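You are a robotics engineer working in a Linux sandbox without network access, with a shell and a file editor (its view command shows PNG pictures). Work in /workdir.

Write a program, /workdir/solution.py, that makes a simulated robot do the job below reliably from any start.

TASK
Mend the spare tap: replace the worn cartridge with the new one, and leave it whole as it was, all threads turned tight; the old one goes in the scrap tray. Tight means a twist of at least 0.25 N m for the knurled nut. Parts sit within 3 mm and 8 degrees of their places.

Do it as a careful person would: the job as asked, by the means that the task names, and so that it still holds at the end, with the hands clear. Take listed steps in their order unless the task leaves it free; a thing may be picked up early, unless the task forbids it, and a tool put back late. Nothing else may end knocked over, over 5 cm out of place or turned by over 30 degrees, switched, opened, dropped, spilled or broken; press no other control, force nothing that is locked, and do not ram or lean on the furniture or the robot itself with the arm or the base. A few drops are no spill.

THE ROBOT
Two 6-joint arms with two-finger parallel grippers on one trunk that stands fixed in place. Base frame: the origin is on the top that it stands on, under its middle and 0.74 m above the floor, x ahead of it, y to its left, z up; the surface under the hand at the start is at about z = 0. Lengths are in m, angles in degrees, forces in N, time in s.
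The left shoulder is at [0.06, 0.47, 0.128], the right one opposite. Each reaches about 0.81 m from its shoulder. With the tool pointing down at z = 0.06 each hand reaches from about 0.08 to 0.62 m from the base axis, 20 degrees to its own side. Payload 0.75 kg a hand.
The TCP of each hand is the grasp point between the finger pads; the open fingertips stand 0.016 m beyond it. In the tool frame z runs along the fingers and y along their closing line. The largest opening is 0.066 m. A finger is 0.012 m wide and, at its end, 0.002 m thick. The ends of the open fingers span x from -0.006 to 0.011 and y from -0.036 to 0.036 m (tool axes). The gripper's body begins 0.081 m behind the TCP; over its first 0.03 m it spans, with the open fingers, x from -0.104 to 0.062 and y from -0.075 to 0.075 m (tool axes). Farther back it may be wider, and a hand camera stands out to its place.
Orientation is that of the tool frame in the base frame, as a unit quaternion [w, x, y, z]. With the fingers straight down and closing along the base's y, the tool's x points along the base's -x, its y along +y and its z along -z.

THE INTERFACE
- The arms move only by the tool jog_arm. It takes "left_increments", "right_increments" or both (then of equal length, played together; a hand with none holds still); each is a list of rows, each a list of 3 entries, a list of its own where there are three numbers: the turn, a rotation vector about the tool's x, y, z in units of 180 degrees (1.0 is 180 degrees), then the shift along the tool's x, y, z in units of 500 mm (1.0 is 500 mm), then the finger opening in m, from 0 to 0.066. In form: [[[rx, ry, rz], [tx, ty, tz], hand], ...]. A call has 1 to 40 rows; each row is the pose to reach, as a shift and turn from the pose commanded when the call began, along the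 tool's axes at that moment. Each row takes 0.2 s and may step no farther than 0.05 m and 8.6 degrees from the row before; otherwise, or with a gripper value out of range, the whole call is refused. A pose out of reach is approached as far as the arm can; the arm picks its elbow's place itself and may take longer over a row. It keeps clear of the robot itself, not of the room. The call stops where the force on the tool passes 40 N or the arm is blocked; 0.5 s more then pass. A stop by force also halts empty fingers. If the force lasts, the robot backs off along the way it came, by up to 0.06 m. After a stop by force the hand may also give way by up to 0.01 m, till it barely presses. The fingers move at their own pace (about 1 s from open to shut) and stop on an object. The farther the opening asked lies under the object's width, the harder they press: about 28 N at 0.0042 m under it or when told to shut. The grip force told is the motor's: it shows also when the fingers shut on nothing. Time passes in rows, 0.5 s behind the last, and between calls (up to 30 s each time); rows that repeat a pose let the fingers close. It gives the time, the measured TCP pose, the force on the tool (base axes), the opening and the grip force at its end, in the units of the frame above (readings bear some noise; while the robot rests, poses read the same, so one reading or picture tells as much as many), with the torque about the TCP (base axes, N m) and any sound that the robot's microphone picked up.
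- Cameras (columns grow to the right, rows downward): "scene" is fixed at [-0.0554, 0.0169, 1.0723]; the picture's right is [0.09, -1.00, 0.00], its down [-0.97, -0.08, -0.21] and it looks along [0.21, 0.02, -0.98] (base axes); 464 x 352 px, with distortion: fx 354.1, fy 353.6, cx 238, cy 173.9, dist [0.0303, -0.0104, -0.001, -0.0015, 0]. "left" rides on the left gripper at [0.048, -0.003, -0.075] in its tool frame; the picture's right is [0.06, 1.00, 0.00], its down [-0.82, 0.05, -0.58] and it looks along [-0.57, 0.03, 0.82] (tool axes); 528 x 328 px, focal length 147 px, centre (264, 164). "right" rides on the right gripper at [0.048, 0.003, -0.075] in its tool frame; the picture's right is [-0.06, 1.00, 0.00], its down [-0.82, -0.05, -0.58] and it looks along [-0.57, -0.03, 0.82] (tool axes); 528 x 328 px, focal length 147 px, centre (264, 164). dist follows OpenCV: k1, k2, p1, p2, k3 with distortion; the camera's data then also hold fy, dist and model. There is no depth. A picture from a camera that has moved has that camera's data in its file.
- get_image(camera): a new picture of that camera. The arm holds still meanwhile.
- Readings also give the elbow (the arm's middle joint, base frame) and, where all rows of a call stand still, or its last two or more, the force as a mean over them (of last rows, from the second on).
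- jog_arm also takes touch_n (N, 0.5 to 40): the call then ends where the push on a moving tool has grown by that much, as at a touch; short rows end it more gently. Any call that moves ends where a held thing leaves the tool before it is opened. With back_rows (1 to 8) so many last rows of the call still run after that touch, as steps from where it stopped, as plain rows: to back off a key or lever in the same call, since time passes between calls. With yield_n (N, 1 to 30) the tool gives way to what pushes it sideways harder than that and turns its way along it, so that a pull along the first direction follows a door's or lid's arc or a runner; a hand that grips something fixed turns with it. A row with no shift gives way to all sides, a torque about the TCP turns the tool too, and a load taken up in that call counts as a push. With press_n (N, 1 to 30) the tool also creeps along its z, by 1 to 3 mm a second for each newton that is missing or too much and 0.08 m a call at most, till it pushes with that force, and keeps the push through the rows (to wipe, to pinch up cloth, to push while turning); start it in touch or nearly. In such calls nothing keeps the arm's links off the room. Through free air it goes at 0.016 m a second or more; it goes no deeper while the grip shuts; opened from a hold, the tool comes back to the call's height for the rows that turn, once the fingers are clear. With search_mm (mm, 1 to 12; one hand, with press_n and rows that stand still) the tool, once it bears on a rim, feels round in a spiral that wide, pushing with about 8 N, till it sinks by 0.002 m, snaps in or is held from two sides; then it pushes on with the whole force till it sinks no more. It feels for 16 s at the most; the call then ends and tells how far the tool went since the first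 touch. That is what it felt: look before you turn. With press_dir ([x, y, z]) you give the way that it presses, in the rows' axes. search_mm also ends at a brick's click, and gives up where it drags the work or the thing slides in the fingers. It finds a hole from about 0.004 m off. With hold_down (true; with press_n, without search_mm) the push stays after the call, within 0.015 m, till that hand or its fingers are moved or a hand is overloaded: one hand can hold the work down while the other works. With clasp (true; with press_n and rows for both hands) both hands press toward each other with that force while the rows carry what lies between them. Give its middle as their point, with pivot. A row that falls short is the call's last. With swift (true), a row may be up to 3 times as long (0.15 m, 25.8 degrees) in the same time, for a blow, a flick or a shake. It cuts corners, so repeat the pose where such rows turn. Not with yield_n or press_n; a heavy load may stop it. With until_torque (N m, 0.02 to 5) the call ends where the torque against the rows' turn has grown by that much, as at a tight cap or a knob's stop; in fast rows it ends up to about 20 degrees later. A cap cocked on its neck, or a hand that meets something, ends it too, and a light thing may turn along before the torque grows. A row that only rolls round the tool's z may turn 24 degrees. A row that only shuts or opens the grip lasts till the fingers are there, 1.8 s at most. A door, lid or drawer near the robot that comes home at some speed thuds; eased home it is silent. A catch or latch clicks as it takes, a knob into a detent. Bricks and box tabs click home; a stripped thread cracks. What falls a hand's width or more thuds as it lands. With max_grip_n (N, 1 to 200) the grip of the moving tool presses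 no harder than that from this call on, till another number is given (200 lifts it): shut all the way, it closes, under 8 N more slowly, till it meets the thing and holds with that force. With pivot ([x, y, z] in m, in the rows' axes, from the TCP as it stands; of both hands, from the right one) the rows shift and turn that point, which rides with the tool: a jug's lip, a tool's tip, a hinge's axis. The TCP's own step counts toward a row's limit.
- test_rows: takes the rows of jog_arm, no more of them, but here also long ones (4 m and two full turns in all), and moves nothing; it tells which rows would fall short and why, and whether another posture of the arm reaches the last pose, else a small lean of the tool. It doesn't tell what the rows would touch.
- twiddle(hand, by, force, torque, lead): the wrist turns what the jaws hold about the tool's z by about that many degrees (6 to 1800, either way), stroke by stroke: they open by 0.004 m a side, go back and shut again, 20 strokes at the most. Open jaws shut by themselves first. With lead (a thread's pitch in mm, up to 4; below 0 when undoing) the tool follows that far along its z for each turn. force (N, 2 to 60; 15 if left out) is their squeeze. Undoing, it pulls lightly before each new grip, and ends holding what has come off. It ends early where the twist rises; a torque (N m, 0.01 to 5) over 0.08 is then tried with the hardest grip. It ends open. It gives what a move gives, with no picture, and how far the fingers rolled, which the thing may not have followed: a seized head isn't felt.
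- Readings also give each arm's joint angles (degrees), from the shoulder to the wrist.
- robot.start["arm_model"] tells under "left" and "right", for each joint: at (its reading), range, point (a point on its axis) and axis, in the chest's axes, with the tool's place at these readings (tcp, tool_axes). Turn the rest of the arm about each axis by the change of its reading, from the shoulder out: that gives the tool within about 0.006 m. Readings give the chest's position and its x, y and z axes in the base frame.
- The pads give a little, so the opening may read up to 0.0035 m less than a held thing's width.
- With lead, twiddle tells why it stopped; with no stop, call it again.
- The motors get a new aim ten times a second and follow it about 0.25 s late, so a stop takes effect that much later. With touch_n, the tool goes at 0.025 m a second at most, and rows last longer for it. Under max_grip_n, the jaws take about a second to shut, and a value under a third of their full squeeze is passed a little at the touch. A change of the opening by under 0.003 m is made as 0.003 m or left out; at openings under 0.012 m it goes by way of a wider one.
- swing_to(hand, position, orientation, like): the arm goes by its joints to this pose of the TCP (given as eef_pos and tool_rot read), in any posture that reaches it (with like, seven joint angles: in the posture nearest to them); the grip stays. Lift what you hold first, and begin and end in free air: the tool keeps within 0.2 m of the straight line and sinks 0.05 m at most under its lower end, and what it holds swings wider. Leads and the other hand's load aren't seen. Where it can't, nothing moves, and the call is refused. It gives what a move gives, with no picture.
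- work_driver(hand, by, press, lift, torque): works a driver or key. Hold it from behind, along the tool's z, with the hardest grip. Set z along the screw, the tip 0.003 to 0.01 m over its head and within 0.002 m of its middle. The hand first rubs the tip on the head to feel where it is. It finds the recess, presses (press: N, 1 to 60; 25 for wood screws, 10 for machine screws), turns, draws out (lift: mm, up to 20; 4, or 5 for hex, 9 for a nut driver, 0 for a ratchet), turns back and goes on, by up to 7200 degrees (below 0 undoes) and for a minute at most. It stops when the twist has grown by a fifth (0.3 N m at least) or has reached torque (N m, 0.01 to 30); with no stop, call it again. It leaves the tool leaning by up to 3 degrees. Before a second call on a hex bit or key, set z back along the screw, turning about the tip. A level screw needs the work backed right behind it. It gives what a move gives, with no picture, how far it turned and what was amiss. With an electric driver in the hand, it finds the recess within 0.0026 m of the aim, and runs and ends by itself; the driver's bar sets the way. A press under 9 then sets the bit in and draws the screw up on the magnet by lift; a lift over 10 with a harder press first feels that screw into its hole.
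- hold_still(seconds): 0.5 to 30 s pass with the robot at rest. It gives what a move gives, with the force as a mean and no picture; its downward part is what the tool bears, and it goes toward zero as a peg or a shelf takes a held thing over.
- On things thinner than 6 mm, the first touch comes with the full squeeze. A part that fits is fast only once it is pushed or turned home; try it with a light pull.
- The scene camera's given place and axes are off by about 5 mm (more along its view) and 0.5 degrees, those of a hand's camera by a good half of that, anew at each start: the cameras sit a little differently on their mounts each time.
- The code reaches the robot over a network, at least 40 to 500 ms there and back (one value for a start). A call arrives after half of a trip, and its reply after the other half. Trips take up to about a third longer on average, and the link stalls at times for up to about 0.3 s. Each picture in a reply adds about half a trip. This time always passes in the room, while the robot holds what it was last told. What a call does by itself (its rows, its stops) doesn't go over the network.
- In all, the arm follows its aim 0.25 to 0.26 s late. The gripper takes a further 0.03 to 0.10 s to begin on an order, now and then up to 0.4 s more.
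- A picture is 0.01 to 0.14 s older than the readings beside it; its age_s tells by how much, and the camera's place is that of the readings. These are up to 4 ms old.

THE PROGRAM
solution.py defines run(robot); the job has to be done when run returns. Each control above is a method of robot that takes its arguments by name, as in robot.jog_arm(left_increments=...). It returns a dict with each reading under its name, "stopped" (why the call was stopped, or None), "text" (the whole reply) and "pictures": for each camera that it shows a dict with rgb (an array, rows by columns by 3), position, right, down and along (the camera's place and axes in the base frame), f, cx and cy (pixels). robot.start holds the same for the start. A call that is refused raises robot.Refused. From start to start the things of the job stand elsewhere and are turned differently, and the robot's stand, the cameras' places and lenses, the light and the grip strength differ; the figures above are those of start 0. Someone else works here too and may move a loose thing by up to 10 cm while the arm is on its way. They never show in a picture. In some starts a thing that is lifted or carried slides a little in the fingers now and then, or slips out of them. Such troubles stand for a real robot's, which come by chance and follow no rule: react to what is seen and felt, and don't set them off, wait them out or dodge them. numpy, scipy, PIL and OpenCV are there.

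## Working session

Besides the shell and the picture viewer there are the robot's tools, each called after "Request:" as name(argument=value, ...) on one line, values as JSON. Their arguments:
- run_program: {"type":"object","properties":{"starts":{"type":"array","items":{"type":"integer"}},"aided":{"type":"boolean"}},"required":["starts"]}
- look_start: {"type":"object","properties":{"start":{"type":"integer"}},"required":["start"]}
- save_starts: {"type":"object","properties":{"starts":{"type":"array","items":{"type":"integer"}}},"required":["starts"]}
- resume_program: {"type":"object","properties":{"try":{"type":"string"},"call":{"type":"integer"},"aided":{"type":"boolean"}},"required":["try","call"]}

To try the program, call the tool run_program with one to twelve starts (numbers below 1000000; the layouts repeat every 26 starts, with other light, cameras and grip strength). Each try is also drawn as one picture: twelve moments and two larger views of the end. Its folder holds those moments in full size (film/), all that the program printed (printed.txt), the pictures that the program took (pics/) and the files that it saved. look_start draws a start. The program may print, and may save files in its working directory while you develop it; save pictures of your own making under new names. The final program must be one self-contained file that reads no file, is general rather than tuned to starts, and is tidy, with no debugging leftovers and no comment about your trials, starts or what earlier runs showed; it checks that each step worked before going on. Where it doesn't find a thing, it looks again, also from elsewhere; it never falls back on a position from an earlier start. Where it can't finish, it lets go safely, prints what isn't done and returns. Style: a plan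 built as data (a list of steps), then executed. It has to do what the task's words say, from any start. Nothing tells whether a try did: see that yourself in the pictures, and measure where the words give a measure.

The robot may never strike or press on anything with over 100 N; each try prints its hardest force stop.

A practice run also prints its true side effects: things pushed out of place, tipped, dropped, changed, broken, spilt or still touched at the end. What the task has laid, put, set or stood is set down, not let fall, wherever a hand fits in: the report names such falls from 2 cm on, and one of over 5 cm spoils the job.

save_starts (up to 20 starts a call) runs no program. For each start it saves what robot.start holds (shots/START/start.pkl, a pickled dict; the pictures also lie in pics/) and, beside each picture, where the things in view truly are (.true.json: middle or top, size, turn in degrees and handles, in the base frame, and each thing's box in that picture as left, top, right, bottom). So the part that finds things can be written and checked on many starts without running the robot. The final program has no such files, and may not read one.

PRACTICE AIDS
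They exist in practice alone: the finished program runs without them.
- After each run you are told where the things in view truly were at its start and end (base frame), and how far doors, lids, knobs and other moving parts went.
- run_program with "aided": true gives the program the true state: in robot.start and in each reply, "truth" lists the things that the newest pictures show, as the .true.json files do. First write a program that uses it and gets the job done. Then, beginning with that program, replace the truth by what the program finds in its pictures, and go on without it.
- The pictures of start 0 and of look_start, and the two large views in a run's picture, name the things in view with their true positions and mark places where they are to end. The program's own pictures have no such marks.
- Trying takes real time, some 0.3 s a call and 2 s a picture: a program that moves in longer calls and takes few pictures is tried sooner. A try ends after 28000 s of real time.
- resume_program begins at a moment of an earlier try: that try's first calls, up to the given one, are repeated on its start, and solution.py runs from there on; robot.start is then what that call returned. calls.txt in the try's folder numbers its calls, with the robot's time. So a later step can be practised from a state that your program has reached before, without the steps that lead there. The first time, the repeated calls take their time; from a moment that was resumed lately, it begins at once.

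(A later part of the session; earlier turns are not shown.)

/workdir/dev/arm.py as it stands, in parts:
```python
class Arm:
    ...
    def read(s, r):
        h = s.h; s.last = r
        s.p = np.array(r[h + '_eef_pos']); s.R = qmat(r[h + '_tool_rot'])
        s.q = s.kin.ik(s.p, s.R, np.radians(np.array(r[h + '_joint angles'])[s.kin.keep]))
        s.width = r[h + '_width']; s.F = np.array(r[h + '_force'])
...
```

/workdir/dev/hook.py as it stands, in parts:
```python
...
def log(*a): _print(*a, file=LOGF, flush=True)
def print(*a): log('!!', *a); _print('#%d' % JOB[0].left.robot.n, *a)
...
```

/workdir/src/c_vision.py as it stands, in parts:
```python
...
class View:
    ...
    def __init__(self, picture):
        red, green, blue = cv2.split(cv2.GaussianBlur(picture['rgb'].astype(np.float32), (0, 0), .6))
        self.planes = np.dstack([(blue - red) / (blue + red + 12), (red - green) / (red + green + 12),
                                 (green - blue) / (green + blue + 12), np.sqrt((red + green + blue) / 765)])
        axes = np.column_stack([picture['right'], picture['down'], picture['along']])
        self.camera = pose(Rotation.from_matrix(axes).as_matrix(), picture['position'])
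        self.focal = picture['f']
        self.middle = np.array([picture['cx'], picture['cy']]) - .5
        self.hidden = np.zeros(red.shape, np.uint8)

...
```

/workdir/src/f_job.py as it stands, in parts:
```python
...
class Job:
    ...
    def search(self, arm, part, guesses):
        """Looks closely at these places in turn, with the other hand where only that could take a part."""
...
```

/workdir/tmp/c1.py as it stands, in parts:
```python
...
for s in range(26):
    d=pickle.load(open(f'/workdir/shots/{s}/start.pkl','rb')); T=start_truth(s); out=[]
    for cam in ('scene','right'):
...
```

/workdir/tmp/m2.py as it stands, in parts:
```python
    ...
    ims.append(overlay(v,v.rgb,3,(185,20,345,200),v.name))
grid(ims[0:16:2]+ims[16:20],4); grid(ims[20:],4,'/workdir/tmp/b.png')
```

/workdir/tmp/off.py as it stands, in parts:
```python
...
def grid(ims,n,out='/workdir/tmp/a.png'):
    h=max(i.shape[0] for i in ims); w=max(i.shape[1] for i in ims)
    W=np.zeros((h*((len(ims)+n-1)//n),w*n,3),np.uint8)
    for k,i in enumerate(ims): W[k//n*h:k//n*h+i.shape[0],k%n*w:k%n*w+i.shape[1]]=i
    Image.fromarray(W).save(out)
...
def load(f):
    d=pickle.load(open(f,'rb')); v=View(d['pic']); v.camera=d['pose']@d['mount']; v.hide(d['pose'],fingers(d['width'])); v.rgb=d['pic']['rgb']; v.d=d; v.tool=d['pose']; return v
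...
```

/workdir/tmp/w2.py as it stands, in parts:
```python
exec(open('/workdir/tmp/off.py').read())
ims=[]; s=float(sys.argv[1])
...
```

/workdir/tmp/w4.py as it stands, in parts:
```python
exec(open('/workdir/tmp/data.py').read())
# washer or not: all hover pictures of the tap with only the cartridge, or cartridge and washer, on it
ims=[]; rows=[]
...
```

```bash
cd /workdir && cat > tmp/y1.py <<'E'
exec(open('/workdir/tmp/off.py').read())
ims=[]
for s in range(26):
    st=pickle.load(open(f'/workdir/shots/{s}/start.pkl','rb')); p=st['pictures']['scene']
    print(s,np.round(p['position'],3),np.round(p['along'],2),p['f'],p['rgb'].shape,{k:v for k,v in p.items() if k in('dist','fy','model','age_s')})
    im=p['rgb'].copy(); cv2.putText(im,str(s),(3,14),0,.5,(0,255,255),1); ims.append(im)
grid(ims[:12],4); grid(ims[12:24],4,'/workdir/tmp/b.png')
E
python3 tmp/y1.py
```

```text
0 [-0.06  0.02  1.07] [ 0.21  0.02 -0.98] 354.1 (352, 464, 3) {'fy': 353.6, 'dist': array([ 0.03, -0.01, -0.00, -0.00,  0.00]), 'model': 'radial', 'age_s': 0.04}
1 [-0.08 -0.02  1.08] [ 0.26  0.03 -0.97] 340.0 (352, 464, 3) {'fy': 339.6, 'dist': array([ 0.03, -0.01, -0.00, -0.00,  0.00]), 'model': 'radial', 'age_s': 0.094}
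2 [-0.06 -0.16  0.95] [ 0.19  0.17 -0.97] 366.9 (352, 464, 3) {'fy': 366.4, 'dist': array([ 0.03, -0.01, -0.00, -0.00,  0.00]), 'model': 'radial', 'age_s': 0.102}
3 [-0.17  0.29  1.03] [ 0.42 -0.23 -0.88] 362.9 (352, 464, 3) {'fy': 362.4, 'dist': array([ 0.03, -0.01, -0.00, -0.00,  0.00]), 'model': 'radial', 'age_s': 0.028}
4 [-0.02 -0.23  0.96] [ 0.18  0.15 -0.97] 360.2 (352, 464, 3) {'fy': 359.7, 'dist': array([ 0.03, -0.01, -0.00, -0.00,  0.00]), 'model': 'radial', 'age_s': 0.113}
5 [-0.23 -0.54  0.76] [ 0.42  0.59 -0.68] 425.7 (352, 464, 3) {'fy': 425.2, 'dist': array([ 0.03, -0.01, -0.00, -0.00,  0.00]), 'model': 'radial', 'age_s': 0.018}
6 [-0.14 -0.47  0.83] [ 0.36  0.53 -0.77] 478.3 (352, 464, 3) {'fy': 477.7, 'dist': array([ 0.03, -0.01, -0.00, -0.00,  0.00]), 'model': 'radial', 'age_s': 0.07}
7 [-0.07 -0.48  0.84] [ 0.28  0.52 -0.80] 453.6 (352, 464, 3) {'fy': 452.9, 'dist': array([ 0.03, -0.01, -0.00, -0.00,  0.00]), 'model': 'radial', 'age_s': 0.042}
8 [-0.31  0.47  0.64] [ 0.54 -0.61 -0.58] 432.2 (352, 464, 3) {'fy': 431.6, 'dist': array([ 0.03, -0.01, -0.00, -0.00,  0.00]), 'model': 'radial', 'age_s': 0.109}
9 [-0.32 -0.56  0.64] [ 0.59  0.59 -0.54] 431.8 (352, 464, 3) {'fy': 431.1, 'dist': array([ 0.03, -0.01, -0.00, -0.00,  0.00]), 'model': 'radial', 'age_s': 0.086}
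10 [-0.16 -0.08  1.04] [ 0.34  0.13 -0.93] 370.5 (352, 464, 3) {'fy': 370.0, 'dist': array([ 0.03, -0.01, -0.00, -0.00,  0.00]), 'model': 'radial', 'age_s': 0.089}
11 [-0.08  0.16  1.08] [ 0.30 -0.04 -0.95] 402.8 (352, 464, 3) {'fy': 402.2, 'dist': array([ 0.03, -0.01, -0.00, -0.00,  0.00]), 'model': 'radial', 'age_s': 0.087}
12 [-0.13  0.27  1.08] [ 0.43 -0.20 -0.88] 410.3 (352, 464, 3) {'fy': 409.7, 'dist': array([ 0.03, -0.01, -0.00, -0.00,  0.00]), 'model': 'radial', 'age_s': 0.053}
13 [-0.20 -0.53  0.75] [ 0.50  0.56 -0.66] 377.2 (352, 464, 3) {'fy': 376.7, 'dist': array([ 0.03, -0.01, -0.00, -0.00,  0.00]), 'model': 'radial', 'age_s': 0.074}
14 [-0.23 -0.44  0.85] [ 0.51  0.43 -0.75] 365.2 (352, 464, 3) {'fy': 364.7, 'dist': array([ 0.03, -0.01, -0.00, -0.00,  0.00]), 'model': 'radial', 'age_s': 0.095}
15 [-0.08  0.20  1.09] [ 0.34 -0.15 -0.93] 364.2 (352, 464, 3) {'fy': 363.7, 'dist': array([ 0.03, -0.01, -0.00, -0.00,  0.00]), 'model': 'radial', 'age_s': 0.087}
16 [-0.17 -0.12  0.94] [ 0.37  0.08 -0.92] 458.7 (352, 464, 3) {'fy': 458.0, 'dist': array([ 0.03, -0.01, -0.00, -0.00,  0.00]), 'model': 'radial', 'age_s': 0.042}
17 [-0.17  0.11  1.05] [ 0.36  0.00 -0.93] 422.5 (352, 464, 3) {'fy': 421.9, 'dist': array([ 0.03, -0.01, -0.00, -0.00,  0.00]), 'model': 'radial', 'age_s': 0.068}
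18 [-0.20  0.09  1.04] [ 0.38 -0.00 -0.93] 398.7 (352, 464, 3) {'fy': 398.2, 'dist': array([ 0.03, -0.01, -0.00, -0.00,  0.00]), 'model': 'radial', 'age_s': 0.098}
19 [-0.14 -0.02  1.11] [ 0.27  0.05 -0.96] 421.5 (352, 464, 3) {'fy': 421.0, 'dist': array([ 0.03, -0.01, -0.00, -0.00,  0.00]), 'model': 'radial', 'age_s': 0.12}
20 [-0.10  0.10  1.08] [ 0.30  0.02 -0.96] 439.5 (352, 464, 3) {'fy': 438.9, 'dist': array([ 0.03, -0.01, -0.00, -0.00,  0.00]), 'model': 'radial', 'age_s': 0.042}
21 [-0.29 -0.51  0.63] [ 0.59  0.59 -0.56] 422.9 (352, 464, 3) {'fy': 422.4, 'dist': array([ 0.03, -0.01, -0.00, -0.00,  0.00]), 'model': 'radial', 'age_s': 0.085}
22 [-0.11  0.08  1.08] [ 0.25  0.03 -0.97] 423.8 (352, 464, 3) {'fy': 423.2, 'dist': array([ 0.03, -0.01, -0.00, -0.00,  0.00]), 'model': 'radial', 'age_s': 0.035}
23 [-0.32  0.39  0.70] [ 0.54 -0.55 -0.63] 470.9 (352, 464, 3) {'fy': 470.3, 'dist': array([ 0.03, -0.01, -0.00, -0.00,  0.00]), 'model': 'radial', 'age_s': 0.095}
24 [-0.09  0.07  1.08] [ 0.23  0.04 -0.97] 423.0 (352, 464, 3) {'fy': 422.4, 'dist': array([ 0.03, -0.01, -0.00, -0.00,  0.00]), 'model': 'radial', 'age_s': 0.101}
25 [-0.13  0.32  1.03] [ 0.39 -0.25 -0.89] 374.5 (352, 464, 3) {'fy': 374.0, 'dist': array([ 0.03, -0.01, -0.00, -0.00,  0.00]), 'model': 'radial', 'age_s': 0.042}
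```

View /workdir/tmp/a.png

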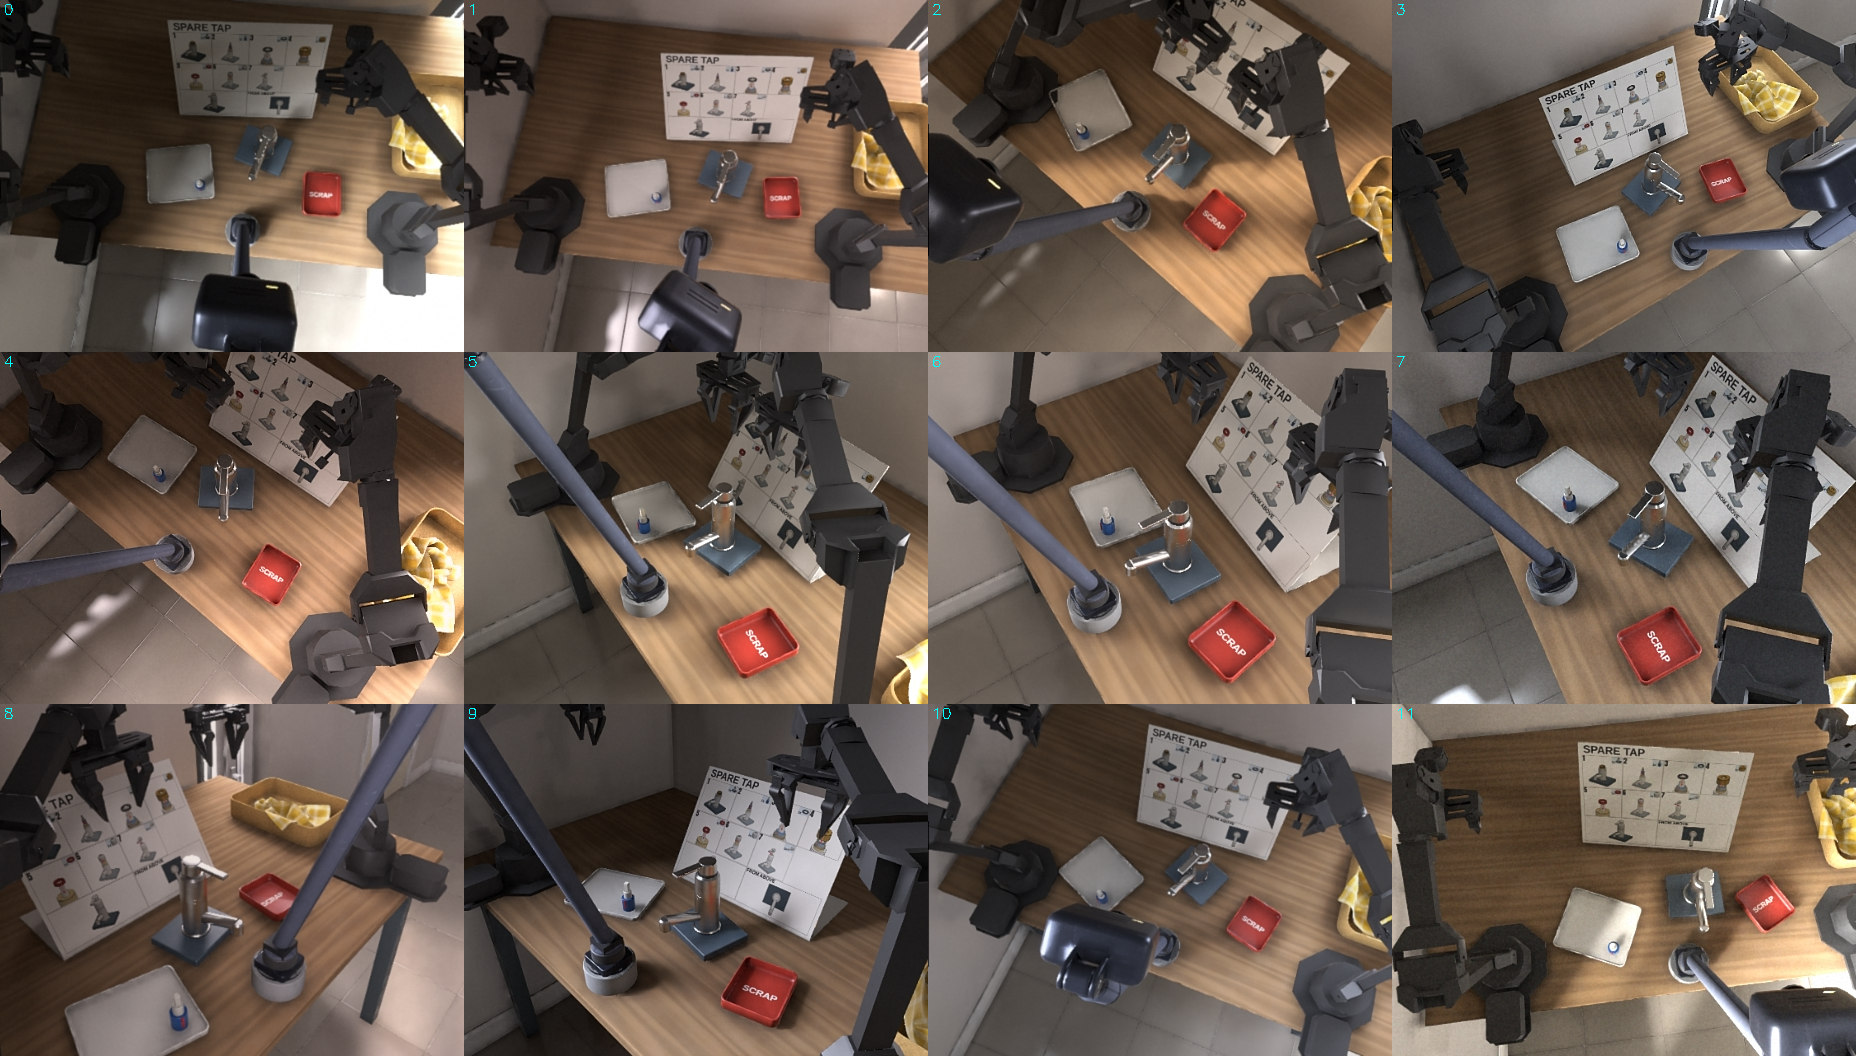

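```bash
cd /workdir && export OMP_NUM_THREADS=1 OPENBLAS_NUM_THREADS=1; cat tmp/w9.py dev/x_low.py; python3 tmp/w9.py ' ' | tail -40
```

```text
exec(open('/workdir/tmp/jb.py').read())
S=pickle.load(open('/workdir/tmp/aims.pkl','rb'))
for s in S:
    v=View.__new__(View); v.__dict__.update(s['v']); s['v']=v; s['mounted']=[PARTS[m] for m in s['mounted']]
def A(s):
    v=s['v']; model=tap_model(s['mounted'])
    return v.fit(v.slide(s['tap'],model,.006).pose,model,[.003,.003,.001 if s['level'] is None else .0001,.5,.5,1],carried(s['tap'],UP*.14))
def B(s):
    return fit_tap(s['v'],s['tap'],s['mounted'],.012,(0,),.004 if s['level'] is None else .0002)
def C(s,lean=2):
    v=s['v']; model=tap_model(s['mounted']); top=only(model[:3])+model[3:]; out=[]
    for rise in (-.006,-.003,0,.003,.006) if s['level'] is None else (0,):
        P=v.slide(shift(z=rise)@s['tap'],top,.008).pose; piv=carried(P,UP*.13)
        aside=(v.slide(P,only(model,'plate'),.012).pose-P)[:3,3]
        Q=turn(np.degrees(np.cross(aside,UP)/.11),piv)@P
        out.append(v.fit(Q,model,[.003,.003,.001 if s['level'] is None else .0001,lean,lean,1],piv))
    return best(out)
def D(s):
    v=s['v']; model=tap_model(s['mounted']); top=only(model[:3])+model[3:]; out=[]
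    for rise in (-.006,-.003,0,.003,.006) if s['level'] is None else (0,):
        P=v.slide(shift(z=rise)@s['tap'],top,.008).pose
        out.append(v.fit(P,top,[.003,.003,.001 if s['level'] is None else .0001,.5,.5,1],carried(P,UP*.13)))
    return best(out)
if __name__=='__main__':
  G={}
  for s in S:
    if sys.argv[1] not in s['name']: continue
    e=[]
    for F in A,B,C,D:
        f=F(s); l=carried(inverse(f.pose),s['mid']); est=carried(turn(UP*yaw_of(f.pose)),l); e.append(np.r_[(est-s['true'])*1000,f.support])
    key=(s['name'][:6],s['kind'],s['pitch']>12); G.setdefault(key,[]).append(e)
    if s['pitch']>22: print(s['tag'],s['kind'],round(s['pitch']),' | '.join('%4.1f %4.1f %4.1f %.2f'%tuple(x) for x in e))
  for k,e in sorted(G.items()):
    e=np.array(e); print(k,len(e),' | '.join('rms %.1f %.1f max %.1f min %.2f'%(*np.sqrt((e[:,i,:2]**2).mean(0)),np.hypot(e[:,i,0],e[:,i,1]).max(),e[:,i,3].min()) for i in range(4)))
_aim = Job.aim
LOW = []
def aim(job, arm, part):
    target = _aim(job, arm, part); n = arm.robot.n
    if not arm.lower(shift(z=part.entry + .01) @ target):
        arm.look(); LOW.append((n, arm.robot.n, part.name, target)); pickle.dump(LOW, open('low.pkl', 'wb'))
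    return target
Job.aim = aim
033_start67:371 hover 23 -1.2 -1.7 -0.2 0.57 |  4.7 -1.1  2.1 0.65 |  4.4 -1.7 -0.3 0.65 |  2.2 -1.2  3.4 0.45
033_start71:372 hover 36 -2.3 -2.3  6.5 0.53 | -0.2  1.9  2.1 0.61 | -0.1  2.5  3.2 0.61 | -2.2 -2.2  0.8 0.56
035_start90:373 hover 29  0.7 -0.4 -1.0 0.69 |  0.6 -0.0 -1.6 0.71 |  0.7 -0.0 -1.6 0.71 |  0.7 -1.7 -1.5 0.58
035_start97:379 hover 31 -1.7 -1.4 -2.8 0.54 | -0.1  1.1 -5.5 0.70 |  0.0  1.2 -5.3 0.67 | -1.9  0.1  0.6 0.58
036_start97:376 hover 36 -2.4 -5.8 -2.5 0.51 | -1.1 -2.8 -4.4 0.66 | -0.7 -2.5 -5.1 0.63 | -3.9 -5.3 -1.9 0.58
036_start97:419 hover 36 -2.8 -7.6 -4.0 0.49 | -1.5 -4.3 -5.6 0.63 | -1.2 -4.3 -5.7 0.64 | -3.2 -5.9 -0.1 0.55
036_start97:471 hover 36 -3.3 -7.5 -4.7 0.50 | -1.2 -2.8 -3.8 0.62 | -1.4 -3.1 -4.6 0.61 | -4.2 -4.3  1.1 0.56
036_start97:523 hover 36 -2.6 -6.7 -5.6 0.55 | -0.6 -1.9 -3.8 0.64 |  0.6 -0.1  0.2 0.65 | -3.9 -7.5 -7.7 0.56
036_start97:383 low 36 -3.0 -5.1 -2.8 0.53 | -2.2 -4.1 -6.0 0.65 | -2.3 -4.9 -7.5 0.64 | -2.8 -5.0 -2.5 0.63
036_start97:427 low 35 -2.6 -6.9 -5.4 0.57 | -2.4 -5.1 -8.6 0.72 | -2.3 -4.9 -8.4 0.73 | -3.3 -6.6 -5.1 0.56
036_start97:479 low 35 -2.7 -7.4 -4.9 0.52 | -2.2 -6.2 -8.3 0.64 | -2.7 -7.0 -9.9 0.65 | -4.2 -9.5 -10.4 0.56
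036_start97:532 low 37 -2.0 -6.0 -7.4 0.59 | -0.9 -2.9 -6.7 0.65 | -1.1 -3.1 -7.1 0.64 | -2.1 -2.5  0.4 0.59
('dome c', 'hover', False) 23 rms 1.0 0.7 max 2.6 min 0.77 | rms 4.9 1.7 max 9.6 min 0.81 | rms 3.9 1.3 max 9.6 min 0.79 | rms 1.9 0.8 max 4.6 min 0.50
('dome c', 'low', False) 6 rms 0.5 0.6 max 1.4 min 0.81 | rms 2.3 1.2 max 6.0 min 0.82 | rms 2.3 1.2 max 6.1 min 0.81 | rms 1.6 1.0 max 4.1 min 0.51
('knurle', 'hover', False) 23 rms 1.6 1.1 max 5.5 min 0.75 | rms 1.6 1.2 max 5.4 min 0.75 | rms 1.6 1.3 max 5.5 min 0.75 | rms 1.6 1.0 max 5.4 min 0.54
('knurle', 'low', False) 6 rms 0.7 0.4 max 1.2 min 0.83 | rms 0.7 0.4 max 1.1 min 0.84 | rms 0.7 0.4 max 1.1 min 0.83 | rms 0.7 0.4 max 1.2 min 0.55
('limite', 'hover', False) 23 rms 0.5 0.6 max 1.7 min 0.71 | rms 1.4 0.8 max 6.7 min 0.71 | rms 0.7 0.6 max 1.7 min 0.70 | rms 0.4 0.6 max 1.8 min 0.48
('limite', 'low', False) 6 rms 0.6 0.6 max 1.0 min 0.80 | rms 0.7 0.6 max 1.1 min 0.80 | rms 0.6 0.6 max 1.0 min 0.76 | rms 0.6 0.6 max 1.1 min 0.58
('mixer ', 'hover', False) 19 rms 1.5 0.9 max 6.3 min 0.83 | rms 1.5 0.9 max 6.2 min 0.83 | rms 1.5 0.9 max 6.2 min 0.83 | rms 1.5 0.9 max 6.3 min 0.61
('mixer ', 'low', False) 5 rms 0.5 0.5 max 1.2 min 0.83 | rms 0.5 0.5 max 1.2 min 0.83 | rms 0.4 0.5 max 1.2 min 0.80 | rms 0.5 0.5 max 1.0 min 0.59
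('new ca', 'hover', False) 11 rms 0.9 0.8 max 1.9 min 0.76 | rms 1.2 1.1 max 2.9 min 0.74 | rms 1.1 1.1 max 2.9 min 0.77 | rms 0.7 0.8 max 1.6 min 0.50
('new ca', 'hover', True) 18 rms 1.7 3.5 max 8.2 min 0.49 | rms 1.4 1.7 max 4.8 min 0.61 | rms 1.3 1.7 max 4.7 min 0.61 | rms 2.1 3.0 max 8.5 min 0.45
('new ca', 'low', False) 5 rms 0.8 0.7 max 1.6 min 0.70 | rms 1.4 0.9 max 2.4 min 0.74 | rms 1.2 0.8 max 2.3 min 0.74 | rms 0.9 0.5 max 1.6 min 0.51
('new ca', 'low', True) 6 rms 2.2 5.3 max 7.9 min 0.52 | rms 1.7 4.1 max 6.6 min 0.64 | rms 1.8 4.3 max 7.5 min 0.64 | rms 2.7 5.3 max 10.4 min 0.49
('thrust', 'hover', False) 23 rms 0.8 0.6 max 2.6 min 0.71 | rms 0.9 0.6 max 2.7 min 0.71 | rms 0.9 0.6 max 2.6 min 0.71 | rms 0.8 0.6 max 2.6 min 0.53
('thrust', 'low', False) 6 rms 0.9 1.1 max 2.5 min 0.74 | rms 0.9 1.1 max 2.6 min 0.76 | rms 0.9 1.1 max 2.6 min 0.75 | rms 0.9 1.0 max 2.3 min 0.54
```

```bash
cd /workdir && ./lg 036_start101 handle 80 100 | cut -c1-420; python3 - <<'E'
import pickle,numpy as np
C,m=pickle.load(open('/workdir/runs/036_start101/calls.pkl','rb'))
print(m['left']['range'])
for n,k,r in C:
    if 88<=n<=96: print(n,r['left_joint angles'],r['left_eef_pos'],r['stopped'])
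E
```

```text
 #80 150s l [105.2 152.1 40.2] yaw -89.7 lean [-1.9 -0.9] F [-0.4, -0.9, -2.3] Tz 0.02 w 57.9 g 0.1
 #81 150s l [106.0 151.1 47.9] yaw -89.6 lean [-1.7 -0.9] F [-0.9, -0.9, -2.4] Tz 0.07 w 57.9 g 0.0
 #82 151s l [105.3 150.6 71.5] yaw -89.6 lean [-0.4 -0.8] F [-0.6, -0.7, -2.6] Tz 0.0 w 57.9 g 0.0
!! take off the mixer handle: the fingers did not get the mixer handle
 > fetch left mixer handle
 > search left mixer handle
 > find_loose left mixer handle
 #83 156s l [108.7 146.2 246.4] yaw -0.2 lean [0.7 0.0] F [-0.9, 3.4, -0.8] Tz -0.04 w 65.9 g 0.1
 #84 158s l [108.5 140.7 125.7] yaw -0.1 lean [0.6 0.1] F [-0.2, -0.3, 1.3] Tz -0.01 w 65.9 g 0.0
 #85 look handle [5, 118, 12] y-97.0 t0
 likely mixer handle 1 spots 8.5s: 0.57 [99.8 145.2 26.1] t88; 0.54 [98.9 146.3 16.1] t88; 0.42 [129.6 159.1 20.9] t96; 0.37 [136.4 145.3 9.2] t179; 0.36 [132.8 162.1 26.1] t92
 > pick mixer handle
 > choose mixer handle
 < choose (Grasp(stage=1, yaw=0, pitch=0), 0)
 #86 170s l [101.0 145.8 234.1] yaw -88.5 lean [-0.8 -0.2] F [0.4, -3.8, 1.6] Tz 0.01 w 57.9 g 0.0
 #87 172s l [100.1 147.5 93.9] yaw -88.9 lean [0.9 0.2] F [-0.4, -0.5, 1.5] Tz 0.04 w 57.9 g 0.0
 #88 look handle [5, 118, 12] y-97.0 t0
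 fit_loose 0.22 [102.2 166.4 28.2] yaw 172.3 lean [-87.3 -0.5]
 fit_loose 0.22 [104.7 159.9 15.8] yaw 170.5 lean [-88.1 2.3]
 fit_loose 0.62 [138.8 160.9 24.9] yaw -79.0 lean [-3.6 95.2]
 fit_loose 0.30 [140.1 149.4 27.6] yaw -102.9 lean [-138.3 -111.8]
 fit_loose 0.28 [121.3 158.8 26.9] yaw -77.6 lean [35.1 -85.5]
 > choose mixer handle
 < choose (Grasp(stage=2, yaw=0, pitch=20), 0)
 #89 176s l [131.5 163.1 238.2] yaw -177.7 lean [0.2 -20.1] F [-1.7, 3.7, -2.6] Tz 0.05 w 57.9 g 0.0
 #90 178s l [132.9 156.8 96.2] yaw -178.1 lean [1.2 -19.9] F [0.4, 1.0, 16.5] Tz -0.08 w 58.2 g 1.4
 #91 look handle [5, 118, 12] y-97.0 t0
 fit_loose 0.24 [138.8 157.0 21.9] yaw -77.8 lean [-5.0 95.0]
 fit_loose 0.37 [105.4 158.3 22.6] yaw 172.8 lean [-87.3 -1.4]
 fit_loose 0.45 [102.4 156.1 17.2] yaw 173.3 lean [-83.0 -2.7]
 fit_loose 0.30 [147.4 147.0 33.6] yaw -120.3 lean [-153.8 -88.2]
 fit_loose 0.24 [121.1 148.7 33.0] yaw -77.5 lean [35.0 -86.0]
!! take off the mixer handle: the mixer handle is not as it seemed
 > fetch left mixer handle
 > search left mixer handle
 > find_loose left mixer handle
 #92 182s l [131.1 157.7 229.9] yaw 115.7 lean [5.4 -10.4] F [0.7, -2.8, 1.7] Tz -0.04 w 65.9 g 0.0 ['left hand out of reach, approached as far as the arm can: row 15 (row 15: joint 6 at its end (1 is at the shoulder); short by 0.002 m and 9.0 degrees)']
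 #93 183s l [130.6 157.5 229.9] yaw 115.5 lean [5.3 -10.4] F [1.8, -2.7, 1.7] Tz -0.02 w 65.9 g 0.0 ['left hand out of reach, approached as far as the arm can: row 1 (row 1: joint 6 at its end (1 is at the shoulder); short by 0.006 m and 7.0 degrees)']
!! take off the mixer handle: the left arm did not get to where it was sent
 > fetch left mixer handle
 > search left mixer handle
 > find_loose left mixer handle
 #94 190s l [125.3 159.6 239.4] yaw -0.5 lean [0.1 0.5] F [0.1, -2.0, -0.7] Tz -0.03 w 65.9 g 0.1
 #95 192s l [126.5 160.2 129.2] yaw -0.1 lean [0.5 0.5] F [0.5, 0.1, 1.2] Tz -0.06 w 65.9 g 0.1
 #96 look handle [5, 118, 12] y-97.0 t0
 likely mixer handle 1 spots 8.1s: 0.62 [126.5 160.6 16.1] t97; 0.58 [100.1 146.6 16.3] t88; 0.47 [141.5 133.1 21.1] t91; 0.43 [129.0 188.7 15.8] t95; 0.38 [128.8 160.4 25.7] t93
 > pick mixer handle
 > choose mixer handle
 < choose (Grasp(stage=2, yaw=0, pitch=20), 0)
 #97 204s l [130.8 162.1 234.8] yaw 106.9 lean [7.7 -10.6] F [-1.7, 3.1, -1.9] Tz 0.03 w 57.9 g 0.1 ['left hand out of reach, approached as far as the arm can: row 19 (row 19: joint 6 at its end (1 is at the shoulder); short by 0.0 m and 7.0 degrees)']
 #98 205s l [132.6 162.6 234.5] yaw 107.4 lean [7.8 -10.6] F [-0.5, 0.3, 1.2] Tz -0.02 w 57.9 g 0.0 ['left hand out of reach, approached as far as the arm can: row 1 (row 1: joint 6 at its end (1 is at the shoulder); short by 0.014 m and 7.0 degrees)']
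!! take off the mixer handle: the left arm did not get to where it was sent
 > fetch left mixer handle
 > search left mixer handle
 > find_loose left mixer handle
 #99 206s l [133.2 162.7 233.9] yaw 107.4 lean [7.5 -10.5] F [-1.8, 2.4, -2.9] Tz 0.04 w 65.9 g 0.0 ['left hand out of reach, approached as far as the arm can: row 1 (row 1: joint 6 at its end (1 is at the shoulder); short by 0.003 m and 6.0 degrees)']
 #100 210s l [128.9 158.3 125.2] yaw 0.6 lean [0.3 0.4] F [-0.5, -0.7, 0.7] Tz 0.03 w 65.9 g 0.0
[[-175.0, 175.0], [-104.0, 70.0], [0.0, 0.0], [2.0, 178.0], [-175.0, 175.0], [-105.0, 126.0], [-175.0, 175.0]]
89 [65.3, -4.7, 0.0, 95.9, 18.6, 96.3, -111.7] [0.1315, 0.1631, 0.2382] None
90 [65.3, 2.5, 0.0, 115.6, 20.1, 69.9, -121.3] [0.1329, 0.1568, 0.0962] None
92 [69.8, -9.2, 0.0, 100.9, 11.9, 86.4, -175.2] [0.1311, 0.1577, 0.2299] None
93 [69.9, -9.2, 0.0, 100.9, 11.9, 86.3, -175.2] [0.1306, 0.1575, 0.2299] None
94 [78.3, -8.6, 0.0, 97.5, -0.3, 90.2, 77.7] [0.1253, 0.1596, 0.2394] None
95 [77.9, -5.4, 0.0, 115.6, -0.1, 68.6, 77.8] [0.1265, 0.1602, 0.1292] None
```

```bash
cd /workdir && python3 - <<'E'
import glob,re,collections
W=collections.defaultdict(list)
for d in sorted(glob.glob('runs/03[0-6]_*')):
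    cur=None
    try: L=open(d+'/log.txt').read().split('\n')
    except: continue
    for l in L:
        m=re.match(r'\s+> take (?:left|right) (.*)',l)
        if m: cur=m.group(1); continue
        m=re.search(r' w ([\d.]+) g ([\d.]+)',l)
        if cur and m and float(m.group(2))>10: W[cur].append(float(m.group(1))); cur=None
for k,v in W.items(): print(k,sorted(collections.Counter(round(x*2)/2 for x in v).items()))
E
```

```text
mixer handle [(0.0, 7), (2.5, 6), (8.0, 1), (36.5, 34), (37.0, 49), (39.5, 1)]
dome cover [(52.0, 57), (52.5, 8), (53.0, 1)]
limiter ring [(27.0, 42), (27.5, 21), (28.0, 3)]
knurled nut [(45.5, 7), (46.0, 52), (46.5, 7)]
thrust washer [(0.0, 1), (28.5, 1), (31.5, 65), (32.0, 2), (32.5, 3)]
worn cartridge [(17.0, 2), (17.5, 37)]
new cartridge [(7.5, 4), (8.0, 34), (17.0, 1), (17.5, 5)]
```

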